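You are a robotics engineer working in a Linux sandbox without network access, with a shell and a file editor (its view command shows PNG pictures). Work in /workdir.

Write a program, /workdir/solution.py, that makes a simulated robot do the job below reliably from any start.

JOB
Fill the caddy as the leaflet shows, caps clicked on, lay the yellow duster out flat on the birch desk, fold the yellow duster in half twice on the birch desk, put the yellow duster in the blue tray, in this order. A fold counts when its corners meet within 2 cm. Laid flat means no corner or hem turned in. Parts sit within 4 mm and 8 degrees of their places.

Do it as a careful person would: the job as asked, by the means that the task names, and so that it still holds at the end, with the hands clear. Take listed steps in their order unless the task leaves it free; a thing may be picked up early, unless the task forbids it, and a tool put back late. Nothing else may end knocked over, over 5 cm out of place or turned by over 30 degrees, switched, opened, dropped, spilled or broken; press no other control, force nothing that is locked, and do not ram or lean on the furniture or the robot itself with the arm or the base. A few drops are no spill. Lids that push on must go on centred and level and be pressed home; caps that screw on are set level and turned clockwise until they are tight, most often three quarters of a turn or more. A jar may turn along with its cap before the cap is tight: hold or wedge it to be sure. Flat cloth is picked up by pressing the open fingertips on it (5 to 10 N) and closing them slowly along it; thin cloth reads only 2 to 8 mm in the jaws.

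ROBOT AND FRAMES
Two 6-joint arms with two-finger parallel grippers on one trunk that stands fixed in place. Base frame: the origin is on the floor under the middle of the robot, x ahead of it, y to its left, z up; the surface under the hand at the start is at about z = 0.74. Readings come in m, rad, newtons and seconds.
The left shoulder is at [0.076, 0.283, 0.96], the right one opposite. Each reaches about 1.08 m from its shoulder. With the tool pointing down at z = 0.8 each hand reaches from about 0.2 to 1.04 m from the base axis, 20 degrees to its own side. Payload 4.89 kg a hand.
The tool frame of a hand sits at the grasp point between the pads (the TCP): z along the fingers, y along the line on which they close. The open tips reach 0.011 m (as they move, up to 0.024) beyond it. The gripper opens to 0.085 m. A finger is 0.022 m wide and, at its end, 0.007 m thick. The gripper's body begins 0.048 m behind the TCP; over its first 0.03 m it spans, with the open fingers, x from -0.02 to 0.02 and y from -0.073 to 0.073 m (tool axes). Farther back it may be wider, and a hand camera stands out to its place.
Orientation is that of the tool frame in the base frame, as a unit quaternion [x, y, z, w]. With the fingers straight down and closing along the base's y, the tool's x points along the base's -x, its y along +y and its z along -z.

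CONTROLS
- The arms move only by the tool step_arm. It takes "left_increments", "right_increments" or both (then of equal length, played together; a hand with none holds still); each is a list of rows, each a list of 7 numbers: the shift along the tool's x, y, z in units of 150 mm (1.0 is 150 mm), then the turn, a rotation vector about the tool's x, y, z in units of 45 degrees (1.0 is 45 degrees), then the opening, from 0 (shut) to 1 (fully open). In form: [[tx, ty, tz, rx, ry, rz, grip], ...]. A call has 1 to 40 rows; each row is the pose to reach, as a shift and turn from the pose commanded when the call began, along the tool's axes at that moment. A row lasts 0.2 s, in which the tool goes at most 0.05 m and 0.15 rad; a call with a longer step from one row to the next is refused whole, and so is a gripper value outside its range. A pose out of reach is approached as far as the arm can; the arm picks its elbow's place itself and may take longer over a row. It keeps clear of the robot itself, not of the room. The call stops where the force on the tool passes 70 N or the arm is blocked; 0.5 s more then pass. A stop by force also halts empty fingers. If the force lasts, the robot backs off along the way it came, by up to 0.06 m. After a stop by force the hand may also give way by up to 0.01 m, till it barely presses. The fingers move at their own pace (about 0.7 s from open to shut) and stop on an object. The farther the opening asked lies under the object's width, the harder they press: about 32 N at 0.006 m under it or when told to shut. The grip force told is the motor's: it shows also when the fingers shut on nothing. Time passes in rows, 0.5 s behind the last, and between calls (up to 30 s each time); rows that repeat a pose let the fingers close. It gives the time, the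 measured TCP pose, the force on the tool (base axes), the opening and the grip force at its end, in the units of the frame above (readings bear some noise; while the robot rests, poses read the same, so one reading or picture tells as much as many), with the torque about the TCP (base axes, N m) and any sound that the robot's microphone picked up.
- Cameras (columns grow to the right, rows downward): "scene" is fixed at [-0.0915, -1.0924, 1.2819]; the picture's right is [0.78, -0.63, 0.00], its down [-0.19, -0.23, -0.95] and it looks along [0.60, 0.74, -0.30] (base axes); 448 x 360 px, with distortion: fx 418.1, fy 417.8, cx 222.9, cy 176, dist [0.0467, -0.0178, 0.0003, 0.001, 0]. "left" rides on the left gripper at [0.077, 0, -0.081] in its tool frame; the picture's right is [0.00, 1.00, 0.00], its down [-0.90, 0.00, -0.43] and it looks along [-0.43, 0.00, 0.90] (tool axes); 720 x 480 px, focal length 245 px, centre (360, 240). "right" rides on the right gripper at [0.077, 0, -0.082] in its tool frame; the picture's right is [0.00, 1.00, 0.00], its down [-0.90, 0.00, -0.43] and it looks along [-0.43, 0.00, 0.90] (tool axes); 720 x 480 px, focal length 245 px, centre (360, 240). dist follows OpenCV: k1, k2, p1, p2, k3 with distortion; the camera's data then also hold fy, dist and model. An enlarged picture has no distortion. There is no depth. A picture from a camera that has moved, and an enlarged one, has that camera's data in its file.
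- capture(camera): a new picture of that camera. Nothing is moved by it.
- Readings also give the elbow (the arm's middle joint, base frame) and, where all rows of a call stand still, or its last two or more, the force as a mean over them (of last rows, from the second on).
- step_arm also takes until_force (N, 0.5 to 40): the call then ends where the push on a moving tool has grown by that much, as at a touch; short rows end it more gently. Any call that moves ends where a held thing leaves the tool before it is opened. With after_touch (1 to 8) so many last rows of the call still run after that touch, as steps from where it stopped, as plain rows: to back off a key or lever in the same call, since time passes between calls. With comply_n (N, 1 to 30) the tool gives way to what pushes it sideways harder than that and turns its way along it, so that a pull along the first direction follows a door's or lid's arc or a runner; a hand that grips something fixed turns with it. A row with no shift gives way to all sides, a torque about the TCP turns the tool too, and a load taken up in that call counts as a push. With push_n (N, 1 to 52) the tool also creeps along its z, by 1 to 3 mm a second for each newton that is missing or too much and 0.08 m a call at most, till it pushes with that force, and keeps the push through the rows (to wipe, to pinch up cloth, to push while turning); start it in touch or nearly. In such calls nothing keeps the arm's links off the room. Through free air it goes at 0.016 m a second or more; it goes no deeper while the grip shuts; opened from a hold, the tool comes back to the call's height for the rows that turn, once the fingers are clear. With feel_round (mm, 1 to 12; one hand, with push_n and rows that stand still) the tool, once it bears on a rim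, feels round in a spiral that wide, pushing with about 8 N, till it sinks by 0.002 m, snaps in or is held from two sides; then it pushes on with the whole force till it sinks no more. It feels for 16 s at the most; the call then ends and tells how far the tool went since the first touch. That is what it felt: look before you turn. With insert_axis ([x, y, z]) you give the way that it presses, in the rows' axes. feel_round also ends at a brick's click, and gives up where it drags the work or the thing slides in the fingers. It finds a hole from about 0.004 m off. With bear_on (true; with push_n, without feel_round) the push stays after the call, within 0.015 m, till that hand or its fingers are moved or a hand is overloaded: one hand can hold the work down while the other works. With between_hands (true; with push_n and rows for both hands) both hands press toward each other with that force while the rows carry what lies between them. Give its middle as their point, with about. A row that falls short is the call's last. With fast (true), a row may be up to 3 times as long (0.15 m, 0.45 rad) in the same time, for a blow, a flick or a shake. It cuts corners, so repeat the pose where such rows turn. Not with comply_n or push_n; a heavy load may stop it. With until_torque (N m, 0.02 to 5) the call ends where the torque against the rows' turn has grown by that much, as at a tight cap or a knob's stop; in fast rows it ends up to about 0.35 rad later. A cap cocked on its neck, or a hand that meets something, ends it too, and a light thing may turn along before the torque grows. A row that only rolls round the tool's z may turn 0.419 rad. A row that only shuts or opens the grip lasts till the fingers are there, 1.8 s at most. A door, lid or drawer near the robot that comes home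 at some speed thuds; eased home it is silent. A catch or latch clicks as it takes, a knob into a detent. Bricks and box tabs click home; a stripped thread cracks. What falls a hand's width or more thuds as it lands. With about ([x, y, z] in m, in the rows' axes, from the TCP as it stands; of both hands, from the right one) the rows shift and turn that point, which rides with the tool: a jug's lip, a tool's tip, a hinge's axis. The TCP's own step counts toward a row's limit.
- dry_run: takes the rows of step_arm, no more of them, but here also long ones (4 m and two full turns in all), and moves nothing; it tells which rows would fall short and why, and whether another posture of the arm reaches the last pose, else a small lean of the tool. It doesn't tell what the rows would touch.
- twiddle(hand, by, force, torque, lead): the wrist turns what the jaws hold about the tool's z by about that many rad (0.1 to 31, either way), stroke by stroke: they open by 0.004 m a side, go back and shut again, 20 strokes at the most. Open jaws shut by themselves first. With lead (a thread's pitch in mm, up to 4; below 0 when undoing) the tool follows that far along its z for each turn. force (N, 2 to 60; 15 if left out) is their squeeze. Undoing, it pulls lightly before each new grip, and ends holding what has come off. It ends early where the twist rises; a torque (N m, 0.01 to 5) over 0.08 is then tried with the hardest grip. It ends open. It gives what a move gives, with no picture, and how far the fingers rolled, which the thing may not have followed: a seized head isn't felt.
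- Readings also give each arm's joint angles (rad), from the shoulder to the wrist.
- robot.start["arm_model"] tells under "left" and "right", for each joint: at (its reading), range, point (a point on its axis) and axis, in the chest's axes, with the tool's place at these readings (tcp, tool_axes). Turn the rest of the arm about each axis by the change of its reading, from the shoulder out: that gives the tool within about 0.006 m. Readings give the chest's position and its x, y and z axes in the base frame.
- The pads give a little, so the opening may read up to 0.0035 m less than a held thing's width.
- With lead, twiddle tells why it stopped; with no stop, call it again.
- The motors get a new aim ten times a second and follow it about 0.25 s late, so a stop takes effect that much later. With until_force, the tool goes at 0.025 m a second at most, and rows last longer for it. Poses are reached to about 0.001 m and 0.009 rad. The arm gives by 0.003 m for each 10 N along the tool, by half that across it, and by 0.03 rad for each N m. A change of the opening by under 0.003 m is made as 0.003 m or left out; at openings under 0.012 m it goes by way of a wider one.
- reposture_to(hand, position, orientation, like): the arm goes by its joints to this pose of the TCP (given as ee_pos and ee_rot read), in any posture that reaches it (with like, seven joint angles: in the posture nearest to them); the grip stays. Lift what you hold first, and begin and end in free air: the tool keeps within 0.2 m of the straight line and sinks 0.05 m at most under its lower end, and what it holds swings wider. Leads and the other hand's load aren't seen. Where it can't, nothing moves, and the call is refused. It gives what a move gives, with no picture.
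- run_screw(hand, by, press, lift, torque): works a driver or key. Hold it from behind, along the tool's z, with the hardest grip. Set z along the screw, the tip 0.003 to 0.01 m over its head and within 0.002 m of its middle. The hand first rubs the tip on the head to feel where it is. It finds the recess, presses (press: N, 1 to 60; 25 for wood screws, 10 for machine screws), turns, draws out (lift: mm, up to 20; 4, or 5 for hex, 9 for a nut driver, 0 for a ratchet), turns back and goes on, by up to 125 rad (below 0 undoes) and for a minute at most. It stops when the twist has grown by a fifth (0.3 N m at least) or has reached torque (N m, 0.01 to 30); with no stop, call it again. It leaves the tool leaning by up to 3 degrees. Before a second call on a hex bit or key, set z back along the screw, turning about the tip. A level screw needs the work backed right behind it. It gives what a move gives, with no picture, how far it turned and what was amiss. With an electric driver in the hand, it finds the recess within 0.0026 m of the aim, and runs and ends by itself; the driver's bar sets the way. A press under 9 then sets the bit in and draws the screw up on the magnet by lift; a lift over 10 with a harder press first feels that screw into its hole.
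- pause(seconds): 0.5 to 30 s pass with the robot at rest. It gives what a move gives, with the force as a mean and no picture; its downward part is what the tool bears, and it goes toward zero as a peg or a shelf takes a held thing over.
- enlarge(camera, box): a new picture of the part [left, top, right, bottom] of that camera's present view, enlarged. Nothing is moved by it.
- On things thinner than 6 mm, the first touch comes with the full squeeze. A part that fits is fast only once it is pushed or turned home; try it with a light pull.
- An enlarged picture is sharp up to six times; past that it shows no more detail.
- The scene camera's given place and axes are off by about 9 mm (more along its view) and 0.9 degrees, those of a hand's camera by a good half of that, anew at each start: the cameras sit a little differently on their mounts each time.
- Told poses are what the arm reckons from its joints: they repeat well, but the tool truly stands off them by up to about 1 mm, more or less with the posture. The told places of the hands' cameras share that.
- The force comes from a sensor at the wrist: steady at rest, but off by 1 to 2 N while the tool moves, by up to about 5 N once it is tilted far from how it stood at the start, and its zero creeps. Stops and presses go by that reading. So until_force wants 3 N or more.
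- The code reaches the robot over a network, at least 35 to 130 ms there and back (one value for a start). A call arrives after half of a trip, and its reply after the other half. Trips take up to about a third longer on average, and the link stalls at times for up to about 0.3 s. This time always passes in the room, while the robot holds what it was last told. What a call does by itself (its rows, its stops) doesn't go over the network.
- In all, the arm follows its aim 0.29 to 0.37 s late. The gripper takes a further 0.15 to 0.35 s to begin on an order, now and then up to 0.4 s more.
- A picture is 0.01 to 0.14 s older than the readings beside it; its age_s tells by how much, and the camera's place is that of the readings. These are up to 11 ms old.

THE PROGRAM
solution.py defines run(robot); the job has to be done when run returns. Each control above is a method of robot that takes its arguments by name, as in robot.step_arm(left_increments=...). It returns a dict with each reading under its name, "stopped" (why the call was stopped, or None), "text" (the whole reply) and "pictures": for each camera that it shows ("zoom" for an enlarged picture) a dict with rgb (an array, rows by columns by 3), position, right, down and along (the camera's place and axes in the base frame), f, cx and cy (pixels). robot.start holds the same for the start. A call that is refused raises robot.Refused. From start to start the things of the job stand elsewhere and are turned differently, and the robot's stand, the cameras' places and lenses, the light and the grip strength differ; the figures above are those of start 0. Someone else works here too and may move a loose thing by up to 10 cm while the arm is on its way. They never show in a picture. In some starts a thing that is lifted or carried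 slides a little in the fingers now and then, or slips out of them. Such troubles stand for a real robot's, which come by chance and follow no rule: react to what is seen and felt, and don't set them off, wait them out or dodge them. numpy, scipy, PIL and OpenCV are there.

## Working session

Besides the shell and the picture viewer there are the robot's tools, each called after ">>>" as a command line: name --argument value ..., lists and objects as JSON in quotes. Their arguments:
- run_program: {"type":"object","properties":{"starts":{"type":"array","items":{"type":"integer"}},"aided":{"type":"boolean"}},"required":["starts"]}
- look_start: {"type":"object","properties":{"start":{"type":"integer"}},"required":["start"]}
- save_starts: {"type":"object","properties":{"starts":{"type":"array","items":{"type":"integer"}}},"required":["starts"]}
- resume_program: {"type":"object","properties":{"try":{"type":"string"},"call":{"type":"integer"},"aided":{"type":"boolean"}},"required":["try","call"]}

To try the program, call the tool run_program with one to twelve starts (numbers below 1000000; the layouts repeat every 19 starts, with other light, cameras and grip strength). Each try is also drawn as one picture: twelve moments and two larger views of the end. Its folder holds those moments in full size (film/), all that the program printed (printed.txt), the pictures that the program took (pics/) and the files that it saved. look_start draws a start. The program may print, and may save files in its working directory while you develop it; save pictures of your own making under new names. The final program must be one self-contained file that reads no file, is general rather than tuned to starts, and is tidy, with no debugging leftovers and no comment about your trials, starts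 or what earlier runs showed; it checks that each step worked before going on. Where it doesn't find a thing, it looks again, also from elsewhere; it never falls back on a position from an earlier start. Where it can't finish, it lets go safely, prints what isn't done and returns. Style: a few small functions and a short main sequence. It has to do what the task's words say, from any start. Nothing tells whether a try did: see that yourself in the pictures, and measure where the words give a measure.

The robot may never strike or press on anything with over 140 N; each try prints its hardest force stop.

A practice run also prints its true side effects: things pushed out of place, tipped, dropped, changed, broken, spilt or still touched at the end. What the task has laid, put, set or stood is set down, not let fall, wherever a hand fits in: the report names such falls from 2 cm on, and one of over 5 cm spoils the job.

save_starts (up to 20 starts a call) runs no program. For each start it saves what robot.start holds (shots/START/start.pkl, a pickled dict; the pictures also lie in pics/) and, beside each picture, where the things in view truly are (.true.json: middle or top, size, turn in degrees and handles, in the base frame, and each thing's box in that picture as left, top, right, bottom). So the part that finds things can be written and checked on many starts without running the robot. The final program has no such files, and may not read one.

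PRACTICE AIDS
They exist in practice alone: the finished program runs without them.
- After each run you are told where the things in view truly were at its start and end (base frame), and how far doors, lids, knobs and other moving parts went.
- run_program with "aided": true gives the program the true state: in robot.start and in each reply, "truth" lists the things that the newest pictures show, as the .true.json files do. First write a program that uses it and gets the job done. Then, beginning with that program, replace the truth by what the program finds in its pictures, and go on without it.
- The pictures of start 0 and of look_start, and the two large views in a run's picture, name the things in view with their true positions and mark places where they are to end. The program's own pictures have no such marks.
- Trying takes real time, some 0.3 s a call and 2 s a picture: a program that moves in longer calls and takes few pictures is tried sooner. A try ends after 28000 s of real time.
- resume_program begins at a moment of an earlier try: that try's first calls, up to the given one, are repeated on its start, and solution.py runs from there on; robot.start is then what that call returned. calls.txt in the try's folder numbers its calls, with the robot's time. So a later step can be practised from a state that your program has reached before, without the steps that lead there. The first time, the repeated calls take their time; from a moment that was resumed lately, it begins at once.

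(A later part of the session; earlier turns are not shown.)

```bash
cd /workdir; for s in 44 47 48 49 51 52 53 54 55; do echo == $s; grep -E "^(STATE|GAPS|SHORTFALL|EDGE|INSIDE)" runs/043_start$s/log.txt | cut -c1-200; done
```

```text
== 44
GAPS 0.35 0.35 [346, 347, 349, 355, 494, 495] 0.99 0.751 [[0.46, 0.176, 0.741], [0.806, 0.19, 0.748], [0.825, -0.157, 0.75], [0.476, -0.179, 0.743]]
EDGE [0.099, 0.077] -0.021 0.045 0.063
GAPS 0.35 0.35 [343, 348, 351, 354, 490, 497] 0.98 0.748 [[0.391, 0.195, 0.727], [0.734, 0.188, 0.748], [0.729, -0.16, 0.748], [0.378, -0.159, 0.74]]
EDGE [0.005, 0.004] -0.002 -0.015 0.003
STATE under [[398, 193, 11], [734, 188, 8], [729, -160, 8], [380, -156, 17]] 494 [(0.07, 0.0), (0.07, 0.2)]
STATE gripped [[387, 193, 9], [734, 188, 8], [725, -160, 9], [375, -154, 13]] 496 [(0.0076, 13.6), (0.002, 33.3)]
STATE laid [[716, 187, 58], [732, 188, 9], [730, -158, 10], [720, -156, 61]] 349 [(0.0017, 33.9), (0.0017, 34.0)]
GAPS 0.175 0.35 [7, 349, 6, 350, 348, 351] 0.5 0.766 [[0.737, 0.188, 0.751], [0.733, 0.189, 0.745], [0.731, -0.16, 0.745], [0.736, -0.162, 0.748]]
GAPS 0.35 0.175 [8, 351, 4, 351, 349, 353] 0.5 0.768 [[0.795, -0.054, 0.751], [0.797, -0.05, 0.744], [0.446, -0.052, 0.745], [0.444, -0.056, 0.747]]
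SHORTFALL 0.0
SHORTFALL 0.0
GAPS 0.35 0.175 [8, 351, 4, 351, 349, 353] 0.5 0.768 [[0.795, -0.054, 0.751], [0.797, -0.05, 0.744], [0.446, -0.052, 0.745], [0.444, -0.056, 0.747]]
EDGE [0.065, 0.065] 0.014 -0.002 -0.002
GAPS 0.35 0.175 [8, 352, 4, 352, 350, 354] 0.49 0.768 [[0.732, -0.066, 0.751], [0.734, -0.062, 0.744], [0.382, -0.067, 0.738], [0.38, -0.071, 0.74]]
EDGE [0.003, -0.001] -0.001 0.009 0.009
STATE under [[732, -66, 11], [734, -62, 4], [384, -65, 17], [384, -68, 21]] 350 [(0.0703, 0.0), (0.0703, 0.1)]
STATE gripped [[732, -66, 11], [734, -62, 4], [383, -65, 14], [382, -69, 18]] 352 [(0.0033, 10.7), (0.0026, 14.8)]
STATE laid [[732, -66, 11], [734, -62, 4], [720, -60, 58], [716, -67, 57]] 56 [(0.0026, 9.4), (0.0026, 13.8)]
GAPS 0.175 0.175 [9, 8, 6, 8, 4, 7] 0.26 0.782 [[0.733, -0.066, 0.75], [0.735, -0.062, 0.742], [0.734, -0.062, 0.75], [0.74, -0.061, 0.748]]
GAPS 0.175 0.175 [9, 9, 6, 7, 4, 8] 0.26 0.768 [[0.463, -0.056, 0.749], [0.467, -0.057, 0.741], [0.467, -0.056, 0.75], [0.467, -0.062, 0.748]]
SHORTFALL 0.0071
GAPS 0.175 0.175 [9, 9, 6, 7, 4, 8] 0.26 0.768 [[0.463, -0.056, 0.749], [0.467, -0.057, 0.741], [0.467, -0.056, 0.75], [0.467, -0.062, 0.748]]
EDGE [0.09, 0.085] 0.008 0.044 0.044
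GAPS 0.175 0.175 [8, 8, 6, 8, 5, 8] 0.27 0.768 [[0.373, -0.065, 0.744], [0.378, -0.066, 0.737], [0.378, -0.066, 0.745], [0.378, -0.072, 0.743]]
EDGE [-0.002, 0.002] -0.002 0.007 0.007
STATE under [[374, -61, 18], [380, -63, 15], [379, -63, 20], [380, -69, 20]] 10 [(0.0851, 0.1), (0.0709, 0.1)]
STATE gripped [[374, -65, 16], [379, -65, 14], [379, -66, 19], [380, -71, 20]] 9 [(0.0851, 0.1), (0.0053, 22.7)]
GAPS tray [8, 10, 6, 8, 7, 10] 0.26 0.76 [[0.476, -0.409, 0.755], [0.475, -0.409, 0.747], [0.483, -0.407, 0.754], [0.483, -0.413, 0.752]]
INSIDE 0.10218742604883846
== 47
GAPS 0.35 0.35 [342, 351, 349, 343, 488, 491] 0.98 0.755 [[0.792, 0.258, 0.755], [0.45, 0.259, 0.742], [0.452, -0.092, 0.741], [0.801, -0.085, 0.741]]
EDGE [0.075, 0.072] 0.009 0.003 0.008
GAPS 0.35 0.35 [343, 350, 346, 343, 489, 488] 0.96 0.754 [[0.724, 0.249, 0.754], [0.381, 0.25, 0.733], [0.382, -0.1, 0.729], [0.728, -0.094, 0.741]]
EDGE [-0.0, 0.006] -0.0 0.009 -0.017
STATE under [[724, 249, 14], [382, 248, 13], [380, -99, 13], [728, -94, 1]] 489 [(0.0699, 0.1), (0.0703, 0.1)]
STATE gripped [[724, 249, 14], [380, 250, 14], [380, -101, 15], [728, -94, 1]] 491 [(0.0017, 29.4), (0.0017, 29.8)]
STATE laid [[724, 249, 15], [717, 244, 58], [712, -89, 59], [728, -95, 1]] 344 [(0.0017, 29.3), (0.0017, 29.4)]
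GAPS 0.175 0.35 [4, 349, 16, 344, 348, 345] 0.49 0.766 [[0.724, 0.249, 0.754], [0.725, 0.25, 0.758], [0.723, -0.099, 0.756], [0.728, -0.095, 0.741]]
GAPS 0.35 0.175 [4, 349, 17, 348, 351, 346] 0.5 0.757 [[0.799, 0.011, 0.753], [0.797, 0.012, 0.757], [0.448, 0.005, 0.757], [0.451, -0.002, 0.741]]
SHORTFALL 0.0115
SHORTFALL 0.006
GAPS 0.35 0.175 [4, 349, 17, 348, 351, 346] 0.5 0.757 [[0.799, 0.011, 0.753], [0.797, 0.012, 0.757], [0.448, 0.005, 0.757], [0.451, -0.002, 0.741]]
EDGE [0.067, 0.066] 0.006 0.033 0.033
GAPS 0.35 0.175 [5, 353, 17, 349, 356, 346] 0.5 0.756 [[0.734, -0.006, 0.752], [0.731, -0.004, 0.756], [0.378, -0.001, 0.749], [0.385, -0.008, 0.735]]
EDGE [0.001, 0.004] 0.0 0.008 0.008
STATE under [[734, -6, 12], [731, -4, 16], [380, 2, 20], [386, -10, 14]] 354 [(0.0703, 0.1), (0.0703, 0.0)]
STATE gripped [[734, -6, 12], [731, -4, 16], [377, -2, 12], [385, -10, 14]] 357 [(0.0097, 29.8), (0.0036, 19.7)]
STATE laid [[734, -6, 11], [731, -4, 15], [717, 2, 56], [715, -5, 59]] 52 [(0.0027, 13.7), (0.0023, 30.2)]
GAPS 0.175 0.175 [5, 10, 16, 18, 13, 15] 0.27 0.771 [[0.734, -0.009, 0.748], [0.732, -0.004, 0.748], [0.739, 0.004, 0.748], [0.73, 0.003, 0.762]]
GAPS 0.175 0.175 [5, 11, 16, 18, 14, 14] 0.26 0.769 [[0.466, -0.001, 0.745], [0.471, 0.002, 0.746], [0.48, -0.005, 0.745], [0.478, 0.003, 0.759]]
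SHORTFALL 0.0068
GAPS 0.175 0.175 [5, 11, 16, 18, 14, 14] 0.26 0.769 [[0.466, -0.001, 0.745], [0.471, 0.002, 0.746], [0.48, -0.005, 0.745], [0.478, 0.003, 0.759]]
EDGE [0.094, 0.09] 0.012 0.004 0.004
GAPS 0.175 0.175 [7, 12, 16, 24, 17, 19] 0.26 0.769 [[0.373, -0.011, 0.736], [0.379, -0.008, 0.739], [0.388, -0.015, 0.744], [0.384, -0.007, 0.758]]
EDGE [-0.0, 0.001] 0.002 0.002 0.002
STATE under [[375, -7, 18], [381, -5, 18], [390, -12, 21], [390, 0, 31]] 21 [(0.0853, 0.1), (0.0703, 0.1)]
STATE gripped [[375, -9, 16], [380, -8, 17], [391, -15, 21], [385, -10, 20]] 18 [(0.0853, 0.0), (0.0057, 21.0)]
GAPS tray [10, 12, 16, 22, 20, 15] 0.26 0.774 [[0.534, -0.371, 0.749], [0.542, -0.365, 0.748], [0.554, -0.368, 0.748], [0.549, -0.359, 0.761]]
INSIDE 0.10109696039456867
== 48
GAPS 0.35 0.35 [354, 345, 334, 337, 502, 464] 0.97 0.776 [[0.455, -0.229, 0.741], [0.474, 0.125, 0.741], [0.819, 0.118, 0.742], [0.79, -0.214, 0.776]]
EDGE [0.027, 0.042] -0.021 -0.014 -0.044
GAPS 0.35 0.35 [352, 351, 338, 336, 502, 470] 0.96 0.777 [[0.429, -0.209, 0.735], [0.432, 0.143, 0.734], [0.783, 0.147, 0.742], [0.762, -0.189, 0.777]]
EDGE [0.0, 0.007] 0.0 0.001 -0.019
GAPS 0.35 0.35 [352, 349, 338, 335, 500, 470] 0.97 0.777 [[0.429, -0.209, 0.734], [0.429, 0.143, 0.726], [0.778, 0.15, 0.742], [0.761, -0.186, 0.777]]
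EDGE [-0.0, 0.003] 0.0 0.011 -0.008
STATE under [[431, -207, 19], [427, 141, 12], [778, 150, 2], [761, -186, 37]] 498 [(0.0699, 0.1), (0.0699, 0.0)]
STATE gripped [[427, -205, 15], [427, 147, 16], [778, 150, 2], [760, -186, 37]] 499 [(0.0021, 13.6), (0.0021, 21.6)]
STATE laid [[755, -201, 58], [762, 143, 65], [781, 151, 2], [761, -186, 37]] 357 [(0.0021, 13.3), (0.0015, 21.8)]
GAPS 0.175 0.35 [350, 4, 351, 5, 354, 347] 0.51 0.753 [[0.779, -0.204, 0.746], [0.782, 0.146, 0.742], [0.781, 0.15, 0.741], [0.78, -0.201, 0.741]]
GAPS 0.35 0.175 [351, 4, 353, 2, 355, 349] 0.51 0.75 [[0.482, -0.113, 0.741], [0.833, -0.104, 0.742], [0.837, -0.103, 0.741], [0.484, -0.115, 0.741]]
SHORTFALL 0.0
SHORTFALL 0.0
GAPS 0.35 0.175 [351, 4, 353, 2, 355, 349] 0.51 0.75 [[0.482, -0.113, 0.741], [0.833, -0.104, 0.742], [0.837, -0.103, 0.741], [0.484, -0.115, 0.741]]
EDGE [0.052, 0.051] 0.005 0.026 0.026
GAPS 0.35 0.175 [350, 5, 351, 6, 355, 346] 0.5 0.75 [[0.431, -0.117, 0.734], [0.781, -0.116, 0.742], [0.786, -0.115, 0.741], [0.435, -0.119, 0.73]]
EDGE [0.0, 0.002] 0.001 0.005 0.005
STATE under [[429, -115, 15], [781, -116, 2], [786, -115, 1], [432, -117, 14]] 357 [(0.0699, 0.1), (0.0705, 0.1)]
STATE gripped [[429, -115, 16], [781, -116, 2], [786, -115, 1], [432, -116, 15]] 357 [(0.004, 3.8), (0.0029, 21.8)]
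STATE laid [[763, -114, 58], [782, -115, 2], [787, -114, 1], [762, -114, 59]] 63 [(0.0032, 3.1), (0.0029, 22.0)]
GAPS 0.175 0.175 [2, 4, 9, 5, 4, 6] 0.26 0.763 [[0.786, -0.116, 0.746], [0.784, -0.116, 0.744], [0.787, -0.114, 0.742], [0.782, -0.117, 0.75]]
GAPS 0.175 0.175 [2, 4, 10, 5, 4, 6] 0.25 0.763 [[0.501, -0.11, 0.746], [0.501, -0.109, 0.744], [0.503, -0.112, 0.742], [0.5, -0.106, 0.75]]
SHORTFALL 0.0
GAPS 0.175 0.175 [2, 4, 10, 5, 4, 6] 0.25 0.763 [[0.501, -0.11, 0.746], [0.501, -0.109, 0.744], [0.503, -0.112, 0.742], [0.5, -0.106, 0.75]]
EDGE [0.076, 0.072] 0.009 0.014 0.014
GAPS 0.175 0.175 [3, 7, 18, 9, 9, 11] 0.26 0.758 [[0.428, -0.119, 0.736], [0.429, -0.117, 0.733], [0.434, -0.121, 0.729], [0.426, -0.114, 0.744]]
EDGE [0.004, 0.001] 0.001 0.005 0.005
STATE under [[429, -115, 21], [429, -114, 18], [431, -117, 18], [428, -111, 23]] 8 [(0.0851, 0.0), (0.0709, 0.1)]
STATE gripped [[428, -118, 20], [428, -116, 18], [430, -118, 18], [428, -114, 20]] 5 [(0.0851, 0.1), (0.0055, 18.0)]
GAPS tray [3, 4, 15, 8, 7, 11] 0.26 0.765 [[0.711, -0.455, 0.75], [0.713, -0.457, 0.748], [0.717, -0.457, 0.746], [0.705, -0.457, 0.756]]
INSIDE 0.10147929604905978
== 49
GAPS 0.35 0.35 [343, 351, 340, 350, 502, 476] 0.97 0.752 [[0.803, 0.303, 0.743], [0.796, -0.04, 0.741], [0.445, -0.049, 0.741], [0.453, 0.291, 0.741]]
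EDGE [0.068, 0.073] 0.007 0.015 -0.016
GAPS 0.35 0.35 [344, 344, 334, 336, 495, 465] 0.96 0.75 [[0.731, 0.302, 0.742], [0.732, -0.042, 0.741], [0.388, -0.055, 0.726], [0.395, 0.279, 0.73]]
EDGE [0.003, 0.001] 0.0 0.031 0.007
STATE under [[731, 302, 2], [732, -42, 1], [394, -55, 6], [399, 278, 4]] 491 [(0.0703, 0.1), (0.0703, 0.0)]
STATE gripped [[731, 302, 2], [732, -42, 1], [394, -60, 22], [397, 284, 8]] 495 [(0.0027, 11.6), (0.0019, 17.5)]
STATE laid [[735, 303, 2], [732, -42, 1], [704, -56, 51], [698, 290, 48]] 364 [(0.0023, 8.7), (0.0015, 15.8)]
GAPS 0.175 0.35 [346, 8, 342, 28, 352, 336] 0.5 0.756 [[0.736, 0.303, 0.744], [0.733, -0.043, 0.741], [0.728, -0.049, 0.745], [0.711, 0.293, 0.753]]
GAPS 0.35 0.175 [344, 9, 340, 27, 351, 333] 0.51 0.755 [[0.794, 0.041, 0.744], [0.45, 0.043, 0.741], [0.443, 0.048, 0.746], [0.783, 0.065, 0.753]]
SHORTFALL 0.006
SHORTFALL 0.0244
== 51
GAPS 0.35 0.35 [352, 343, 339, 336, 495, 474] 0.99 0.768 [[0.428, -0.076, 0.752], [0.78, -0.076, 0.75], [0.785, 0.267, 0.75], [0.446, 0.26, 0.768]]
EDGE [0.048, 0.057] 0.03 0.006 -0.025
GAPS 0.35 0.35 [354, 342, 342, 332, 496, 472] 0.98 0.769 [[0.38, -0.105, 0.751], [0.734, -0.094, 0.749], [0.729, 0.248, 0.751], [0.388, 0.227, 0.769]]
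EDGE [0.003, 0.002] 0.001 0.034 0.003
STATE under [[385, -102, 20], [734, -94, 9], [729, 248, 11], [390, 227, 30]] 491 [(0.0706, 0.1), (0.0706, 0.0)]
STATE gripped [[379, -106, 15], [733, -95, 10], [729, 247, 11], [409, 228, 7]] 497 [(0.002, 28.3), (0.0016, 34.3)]
STATE laid [[714, -94, 58], [732, -94, 10], [734, 247, 12], [701, 246, 31]] 345 [(0.002, 27.7), (0.0016, 34.3)]
GAPS 0.175 0.35 [4, 345, 46, 319, 343, 321] 0.5 0.755 [[0.737, -0.094, 0.745], [0.733, -0.096, 0.744], [0.735, 0.249, 0.748], [0.697, 0.223, 0.743]]
GAPS 0.35 0.175 [4, 343, 46, 317, 341, 319] 0.5 0.755 [[0.451, -0.016, 0.743], [0.449, -0.012, 0.742], [0.792, -0.013, 0.749], [0.766, 0.025, 0.743]]
SHORTFALL 0.0
SHORTFALL 0.0407
== 52
GAPS 0.35 0.35 [347, 345, 350, 348, 492, 490] 0.98 0.752 [[0.451, 0.259, 0.752], [0.798, 0.253, 0.742], [0.797, -0.092, 0.751], [0.447, -0.089, 0.741]]
EDGE [0.068, 0.065] 0.009 -0.007 0.01
GAPS 0.35 0.35 [351, 345, 339, 344, 494, 480] 0.96 0.752 [[0.384, 0.25, 0.748], [0.735, 0.243, 0.743], [0.732, -0.102, 0.75], [0.393, -0.094, 0.728]]
EDGE [0.002, 0.001] 0.001 -0.014 0.003
STATE under [[389, 249, 18], [735, 243, 3], [732, -102, 10], [398, -93, 6]] 491 [(0.0705, 0.1), (0.0705, 0.0)]
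STATE gripped [[380, 249, 13], [734, 243, 2], [733, -102, 11], [394, -103, 15]] 498 [(0.0025, 7.2), (0.0015, 18.4)]
STATE laid [[712, 240, 55], [734, 243, 2], [736, -101, 11], [704, -103, 56]] 351 [(0.002, 6.1), (0.0015, 19.0)]
GAPS 0.175 0.35 [4, 344, 30, 343, 342, 345] 0.49 0.77 [[0.731, 0.241, 0.744], [0.735, 0.243, 0.742], [0.735, -0.101, 0.751], [0.71, -0.101, 0.768]]
GAPS 0.35 0.175 [6, 345, 32, 341, 341, 345] 0.5 0.77 [[0.795, 0.011, 0.744], [0.799, 0.007, 0.742], [0.454, -0.011, 0.752], [0.455, 0.016, 0.77]]
SHORTFALL 0.015
== 53
GAPS 0.35 0.35 [355, 350, 343, 346, 499, 486] 0.97 0.752 [[0.428, -0.217, 0.745], [0.432, 0.138, 0.741], [0.782, 0.135, 0.746], [0.774, -0.208, 0.752]]
EDGE [0.051, 0.053] -0.005 0.005 -0.007
GAPS 0.35 0.35 [354, 350, 343, 349, 498, 488] 0.99 0.752 [[0.379, -0.211, 0.733], [0.381, 0.143, 0.735], [0.731, 0.142, 0.746], [0.728, -0.201, 0.752]]
EDGE [0.004, 0.001] -0.001 0.006 0.009
STATE under [[380, -208, 15], [382, 141, 16], [731, 142, 6], [728, -201, 12]] 496 [(0.0699, 0.1), (0.0703, 0.1)]
STATE gripped [[378, -207, 14], [382, 147, 16], [731, 142, 6], [727, -201, 12]] 496 [(0.003, 7.6), (0.0019, 20.9)]
STATE laid [[714, -203, 56], [709, 146, 58], [731, 142, 6], [727, -201, 12]] 350 [(0.0019, 7.2), (0.0019, 21.5)]
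GAPS 0.175 0.35 [350, 5, 346, 6, 348, 348] 0.5 0.756 [[0.733, -0.205, 0.754], [0.727, 0.145, 0.743], [0.732, 0.143, 0.743], [0.728, -0.203, 0.751]]
GAPS 0.35 0.175 [347, 4, 345, 6, 345, 347] 0.5 0.755 [[0.452, -0.115, 0.753], [0.799, -0.105, 0.743], [0.797, -0.109, 0.743], [0.452, -0.109, 0.751]]
SHORTFALL 0.0
SHORTFALL 0.007
GAPS 0.35 0.175 [347, 4, 345, 6, 345, 347] 0.5 0.755 [[0.452, -0.115, 0.753], [0.799, -0.105, 0.743], [0.797, -0.109, 0.743], [0.452, -0.109, 0.751]]
EDGE [0.071, 0.066] 0.009 0.004 0.004
GAPS 0.35 0.175 [351, 4, 353, 8, 349, 355] 0.5 0.751 [[0.384, -0.124, 0.737], [0.735, -0.113, 0.744], [0.733, -0.117, 0.743], [0.38, -0.117, 0.738]]
EDGE [0.007, -0.001] 0.0 0.011 0.011
GAPS 0.35 0.175 [351, 5, 352, 6, 349, 354] 0.5 0.751 [[0.382, -0.123, 0.735], [0.733, -0.113, 0.744], [0.731, -0.118, 0.743], [0.379, -0.117, 0.735]]
EDGE [0.005, -0.003] 0.0 0.008 0.008
STATE under [[384, -122, 16], [733, -113, 4], [731, -118, 3], [382, -114, 15]] 351 [(0.0699, 0.0), (0.0703, 0.0)]
STATE gripped [[382, -122, 16], [733, -113, 4], [731, -118, 3], [377, -110, 7]] 356 [(0.0037, 7.7), (0.0044, 5.9)]
STATE laid [[713, -121, 57], [733, -113, 3], [731, -118, 3], [720, -105, 56]] 58 [(0.003, 6.2), (0.0033, 4.0)]
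GAPS 0.175 0.175 [10, 6, 16, 9, 9, 15] 0.26 0.76 [[0.73, -0.118, 0.754], [0.735, -0.113, 0.746], [0.731, -0.118, 0.745], [0.727, -0.111, 0.759]]
GAPS 0.175 0.175 [9, 5, 16, 8, 9, 15] 0.25 0.76 [[0.465, -0.111, 0.754], [0.469, -0.115, 0.746], [0.465, -0.112, 0.745], [0.471, -0.107, 0.759]]
SHORTFALL 0.0116
GAPS 0.175 0.175 [9, 5, 16, 8, 9, 15] 0.25 0.76 [[0.465, -0.111, 0.754], [0.469, -0.115, 0.746], [0.465, -0.112, 0.745], [0.471, -0.107, 0.759]]
EDGE [0.092, 0.088] 0.009 0.009 0.009
GAPS 0.175 0.175 [4, 6, 19, 13, 7, 14] 0.25 0.757 [[0.375, -0.123, 0.743], [0.379, -0.125, 0.741], [0.376, -0.122, 0.736], [0.381, -0.118, 0.754]]
EDGE [0.002, -0.003] -0.002 0.01 0.01
STATE under [[377, -118, 22], [381, -121, 19], [377, -120, 14], [383, -116, 22]] 11 [(0.0847, 0.1), (0.0703, 0.0)]
STATE gripped [[377, -123, 19], [381, -125, 18], [377, -121, 15], [383, -122, 19]] 7 [(0.0847, 0.1), (0.0048, 20.7)]
GAPS tray [9, 7, 16, 7, 11, 13] 0.26 0.762 [[0.48, -0.435, 0.756], [0.48, -0.441, 0.749], [0.473, -0.438, 0.748], [0.486, -0.431, 0.756]]
INSIDE 0.097330620463855
== 54
GAPS 0.35 0.35 [336, 345, 346, 353, 493, 483] 0.98 0.755 [[0.444, -0.163, 0.749], [0.78, -0.18, 0.755], [0.814, 0.164, 0.741], [0.469, 0.19, 0.748]]
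EDGE [0.014, 0.045] 0.031 -0.073 -0.089
GAPS 0.35 0.35 [336, 345, 348, 349, 491, 483] 0.97 0.754 [[0.431, -0.189, 0.753], [0.767, -0.179, 0.754], [0.771, 0.166, 0.741], [0.423, 0.16, 0.732]]
EDGE [0.002, 0.001] 0.002 0.016 0.001
STATE under [[436, -187, 21], [767, -179, 14], [771, 166, 1], [425, 156, 15]] 487 [(0.0703, 0.1), (0.07, 0.1)]
STATE gripped [[434, -194, 17], [764, -180, 15], [771, 165, 1], [423, 163, 15]] 493 [(0.002, 16.3), (0.002, 8.5)]
STATE laid [[748, -187, 56], [764, -180, 14], [774, 166, 1], [762, 166, 61]] 358 [(0.002, 15.4), (0.002, 8.3)]
GAPS 0.175 0.35 [11, 347, 3, 352, 349, 350] 0.5 0.754 [[0.78, -0.183, 0.754], [0.769, -0.181, 0.752], [0.774, 0.166, 0.741], [0.772, 0.169, 0.742]]
GAPS 0.35 0.175 [6, 349, 3, 354, 352, 351] 0.5 0.752 [[0.48, -0.097, 0.742], [0.483, -0.091, 0.741], [0.832, -0.081, 0.741], [0.834, -0.079, 0.742]]
SHORTFALL 0.0
SHORTFALL 0.0
GAPS 0.35 0.175 [6, 349, 3, 354, 352, 351] 0.5 0.752 [[0.48, -0.097, 0.742], [0.483, -0.091, 0.741], [0.832, -0.081, 0.741], [0.834, -0.079, 0.742]]
EDGE [0.057, 0.051] 0.008 0.014 0.014
GAPS 0.35 0.175 [6, 349, 3, 353, 351, 351] 0.5 0.751 [[0.428, -0.105, 0.733], [0.43, -0.099, 0.732], [0.779, -0.094, 0.741], [0.781, -0.092, 0.742]]
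EDGE [0.003, 0.001] 0.001 0.005 0.005
STATE under [[427, -103, 17], [429, -97, 13], [779, -94, 1], [781, -92, 2]] 354 [(0.07, 0.0), (0.07, 0.0)]
STATE gripped [[427, -104, 17], [428, -97, 12], [779, -94, 1], [781, -92, 2]] 355 [(0.0025, 41.6), (0.0036, 13.1)]
STATE laid [[762, -102, 58], [765, -93, 56], [779, -94, 1], [781, -92, 2]] 60 [(0.0025, 41.7), (0.0028, 10.6)]
GAPS 0.175 0.175 [7, 8, 3, 15, 13, 10] 0.26 0.757 [[0.782, -0.108, 0.744], [0.778, -0.102, 0.746], [0.779, -0.095, 0.741], [0.782, -0.093, 0.742]]
GAPS 0.175 0.175 [8, 8, 2, 13, 13, 8] 0.26 0.757 [[0.495, -0.093, 0.742], [0.501, -0.088, 0.745], [0.508, -0.09, 0.741], [0.508, -0.092, 0.743]]
SHORTFALL 0.0051
GAPS 0.175 0.175 [8, 8, 2, 13, 13, 8] 0.26 0.757 [[0.495, -0.093, 0.742], [0.501, -0.088, 0.745], [0.508, -0.09, 0.741], [0.508, -0.092, 0.743]]
EDGE [0.075, 0.076] 0.014 -0.014 -0.014
GAPS 0.175 0.175 [8, 8, 2, 13, 13, 8] 0.27 0.757 [[0.424, -0.104, 0.731], [0.429, -0.1, 0.736], [0.437, -0.101, 0.733], [0.437, -0.103, 0.735]]
EDGE [0.006, 0.002] 0.002 0.0 0.0
GAPS 0.175 0.175 [6, 11, 2, 13, 14, 10] 0.26 0.757 [[0.423, -0.108, 0.73], [0.426, -0.104, 0.734], [0.437, -0.105, 0.731], [0.436, -0.107, 0.732]]
EDGE [0.005, -0.003] -0.001 0.015 0.015
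STATE under [[420, -106, 19], [423, -101, 19], [437, -103, 16], [435, -103, 19]] 18 [(0.0851, 0.1), (0.07, 0.1)]
STATE gripped [[420, -107, 22], [422, -102, 21], [435, -102, 17], [434, -104, 19]] 17 [(0.0851, 0.1), (0.0045, 41.9)]
GAPS tray [9, 9, 4, 12, 9, 11] 0.27 0.759 [[0.802, -0.482, 0.749], [0.794, -0.477, 0.751], [0.801, -0.474, 0.745], [0.802, -0.47, 0.746]]
INSIDE 0.09825260610676818
== 55
GAPS 0.35 0.35 [348, 354, 353, 343, 495, 493] 0.99 0.752 [[0.819, 0.239, 0.741], [0.471, 0.254, 0.741], [0.457, -0.1, 0.741], [0.81, -0.104, 0.742]]
EDGE [0.078, 0.091] 0.034 -0.029 -0.039
GAPS 0.35 0.35 [352, 353, 348, 345, 494, 494] 0.98 0.751 [[0.732, 0.222, 0.741], [0.38, 0.22, 0.739], [0.388, -0.133, 0.728], [0.736, -0.123, 0.742]]
EDGE [0.004, 0.005] 0.005 0.014 -0.002
STATE under [[732, 222, 1], [382, 217, 16], [395, -133, 12], [736, -123, 2]] 491 [(0.07, 0.0), (0.07, 0.1)]
STATE gripped [[731, 221, 1], [380, 220, 14], [386, -134, 16], [732, -125, 2]] 495 [(0.0016, 21.8), (0.0024, 4.1)]
STATE laid [[737, 219, 1], [711, 224, 60], [704, -129, 54], [729, -125, 2]] 354 [(0.0016, 21.8), (0.0024, 4.0)]
GAPS 0.175 0.35 [16, 352, 7, 345, 346, 351] 0.5 0.755 [[0.737, 0.219, 0.741], [0.731, 0.225, 0.755], [0.732, -0.127, 0.748], [0.729, -0.126, 0.741]]
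GAPS 0.35 0.175 [15, 349, 7, 345, 345, 349] 0.49 0.755 [[0.792, -0.035, 0.741], [0.796, -0.03, 0.755], [0.447, -0.044, 0.748], [0.447, -0.041, 0.741]]
SHORTFALL 0.0
SHORTFALL 0.0
GAPS 0.35 0.175 [15, 349, 7, 345, 345, 349] 0.49 0.755 [[0.792, -0.035, 0.741], [0.796, -0.03, 0.755], [0.447, -0.044, 0.748], [0.447, -0.041, 0.741]]
EDGE [0.07, 0.064] 0.005 0.025 0.025
GAPS 0.35 0.175 [14, 352, 6, 346, 348, 350] 0.5 0.754 [[0.726, -0.047, 0.741], [0.73, -0.042, 0.754], [0.378, -0.05, 0.737], [0.38, -0.047, 0.732]]
EDGE [0.003, 0.001] -0.005 0.011 0.011
STATE under [[726, -47, 1], [730, -42, 14], [379, -48, 19], [380, -45, 14]] 351 [(0.0704, 0.1), (0.0704, 0.0)]
STATE gripped [[726, -47, 1], [730, -42, 14], [377, -50, 18], [380, -45, 14]] 353 [(0.0044, 5.0), (0.0036, 9.2)]
STATE laid [[726, -47, 1], [731, -41, 14], [714, -46, 61], [716, -39, 61]] 61 [(0.0032, 2.1), (0.0027, 8.3)]
GAPS 0.175 0.175 [12, 5, 7, 15, 13, 5] 0.25 0.758 [[0.727, -0.047, 0.741], [0.731, -0.043, 0.752], [0.734, -0.048, 0.753], [0.728, -0.045, 0.756]]
GAPS 0.175 0.175 [9, 6, 8, 13, 10, 6] 0.26 0.757 [[0.467, -0.035, 0.741], [0.471, -0.037, 0.749], [0.465, -0.04, 0.75], [0.469, -0.034, 0.754]]
SHORTFALL 0.0054
GAPS 0.175 0.175 [9, 6, 8, 13, 10, 6] 0.26 0.757 [[0.467, -0.035, 0.741], [0.471, -0.037, 0.749], [0.465, -0.04, 0.75], [0.469, -0.034, 0.754]]
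EDGE [0.092, 0.089] 0.009 0.03 0.03
GAPS 0.175 0.175 [9, 6, 9, 14, 11, 7] 0.26 0.756 [[0.38, -0.044, 0.729], [0.379, -0.047, 0.738], [0.373, -0.049, 0.737], [0.376, -0.043, 0.743]]
EDGE [0.0, 0.004] 0.001 -0.007 -0.007
STATE under [[379, -44, 16], [382, -44, 20], [375, -45, 22], [378, -39, 24]] 9 [(0.0853, 0.1), (0.07, 0.1)]
STATE gripped [[377, -44, 15], [380, -47, 18], [373, -48, 20], [378, -44, 20]] 8 [(0.0853, 0.0), (0.0056, 15.4)]
GAPS tray [7, 4, 8, 10, 4, 7] 0.26 0.766 [[0.724, -0.426, 0.745], [0.726, -0.419, 0.748], [0.726, -0.423, 0.748], [0.72, -0.419, 0.752]]
INSIDE 0.09751798290577748
```

```bash
cd /workdir; for d in runs/043_start*; do echo -n "$d "; grep -oE "t=[0-9.]+ re=[0-9]+" $d/log.txt | awk -F'[= ]' '{t=$2;r=$4; if(!a&&t>150){a=t;ar=r}; if(!b&&t>300){b=t;br=r}; if(!c&&t>450){c=t;cr=r}} END{printf "end %s %s | r1 %.2f r2 %.2f r3 %.2f r4 %.2f | ", t, r, ar/a, (b?(br-ar)/(b-a):0), (c?(cr-br)/(c-b):0), (c&&t>c+20?(r-cr)/(t-c):0)}'; grep "^lane" $d/log.txt | awk '{print $NF}' | sort -n | awk '{v[NR]=$1} END{print v[1], v[int(NR/2)+1], v[NR]}'; done; for d in runs/042_start*; do grep "^lane" $d/log.txt | awk '{print $NF}' | sort -n | awk '{v[NR]=$1} END{print v[1], v[int(NR/2)+1], v[NR]}'; done; for d in runs/039_start*; do echo -n "$d "; grep -oE "t=[0-9.]+ re=[0-9]+" $d/log.txt | tail -1; grep FILLED $d/log.txt; done; nproc
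```

```text
runs/043_start44 end 278.0 867 | r1 3.39 r2 0.00 r3 0.00 r4 0.00 | 0.4005 0.4015 0.402
runs/043_start46 end 472.8 1880 | r1 3.83 r2 4.07 r3 3.91 r4 4.80 | 0.3985 0.3995 0.4
runs/043_start47 end 541.1 1680 | r1 3.80 r2 3.28 r3 2.20 r4 3.14 | 0.3995 0.4005 0.4005
runs/043_start48 end 385.3 1141 | r1 3.47 r2 2.37 r3 0.00 r4 0.00 | 0.4485 0.4495 0.4505
runs/043_start49 end 454.5 1578 | r1 3.95 r2 3.99 r3 2.50 r4 0.00 | 0.399 0.3995 0.4
runs/043_start50 end 455.0 1803 | r1 3.69 r2 4.10 r3 4.06 r4 0.00 | 0.399 0.3995 0.4
runs/043_start51 end 463.0 1487 | r1 3.36 r2 2.94 r3 3.19 r4 0.00 | 0.4 0.4005 0.401
runs/043_start52 end 504.4 1769 | r1 4.55 r2 3.69 r3 2.56 r4 2.67 | 0.4 0.4005 0.401
runs/043_start53 end 390.0 1291 | r1 3.88 r2 2.66 r3 0.00 r4 0.00 | 0.398 0.399 0.3995
runs/043_start54 end 332.2 1074 | r1 3.81 r2 2.39 r3 0.00 r4 0.00 | 0.446 0.448 0.449
runs/043_start55 end 363.9 1181 | r1 3.79 r2 2.57 r3 0.00 r4 0.00 | 0.3985 0.399 0.4
runs/043_start56 end 548.1 1542 | r1 3.88 r2 3.35 r3 1.89 r4 1.75 | 0.401 0.403 0.404
0.398 0.3985 0.399
0.449 0.45 0.4505
0.3975 0.399 0.4015
0.3995 0.4 0.401
0.3995 0.4 0.4
0.4005 0.401 0.4015
0.401 0.401 0.4015
0.449 0.4495 0.45
0.3985 0.3995 0.4005
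0.3995 0.4 0.4005
0.448 0.449 0.4495
0.398 0.399 0.399
runs/039_start16 t=790.0 re=2003
FILLED 194 410.8 [0.799, 0.458, 0.774] 1.258
runs/039_start18 t=900.8 re=1902
FILLED 200 427.0 [0.737, 0.378, 0.774] -1.717
runs/039_start19 t=865.1 re=2255
FILLED 181 379.1 [0.746, 0.487, 0.774] -1.438
runs/039_start20 t=871.9 re=2442
FILLED 159 316.5 [0.796, 0.475, 0.774] -1.255
runs/039_start21 t=1109.3 re=2313
FILLED 175 358.2 [0.714, 0.375, 0.774] -1.585
runs/039_start22 t=926.0 re=2268
FILLED 175 362.6 [0.742, 0.479, 0.774] -1.869
runs/039_start23 t=906.5 re=1985
FILLED 160 328.9 [0.755, 0.46, 0.774] -1.518
runs/039_start24 t=658.6 re=924
runs/039_start25 t=911.0 re=2115
FILLED 196 406.2 [0.758, 0.46, 0.774] 1.95
runs/039_start32 t=909.9 re=2771
FILLED 161 337.1 [0.731, 0.481, 0.774] 1.001
runs/039_start34 t=936.5 re=1701
FILLED 199 426.0 [0.736, 0.446, 0.774] 0.93
runs/039_start36 t=945.7 re=2194
FILLED 232 479.0 [0.707, 0.497, 0.774] 1.677
2
```

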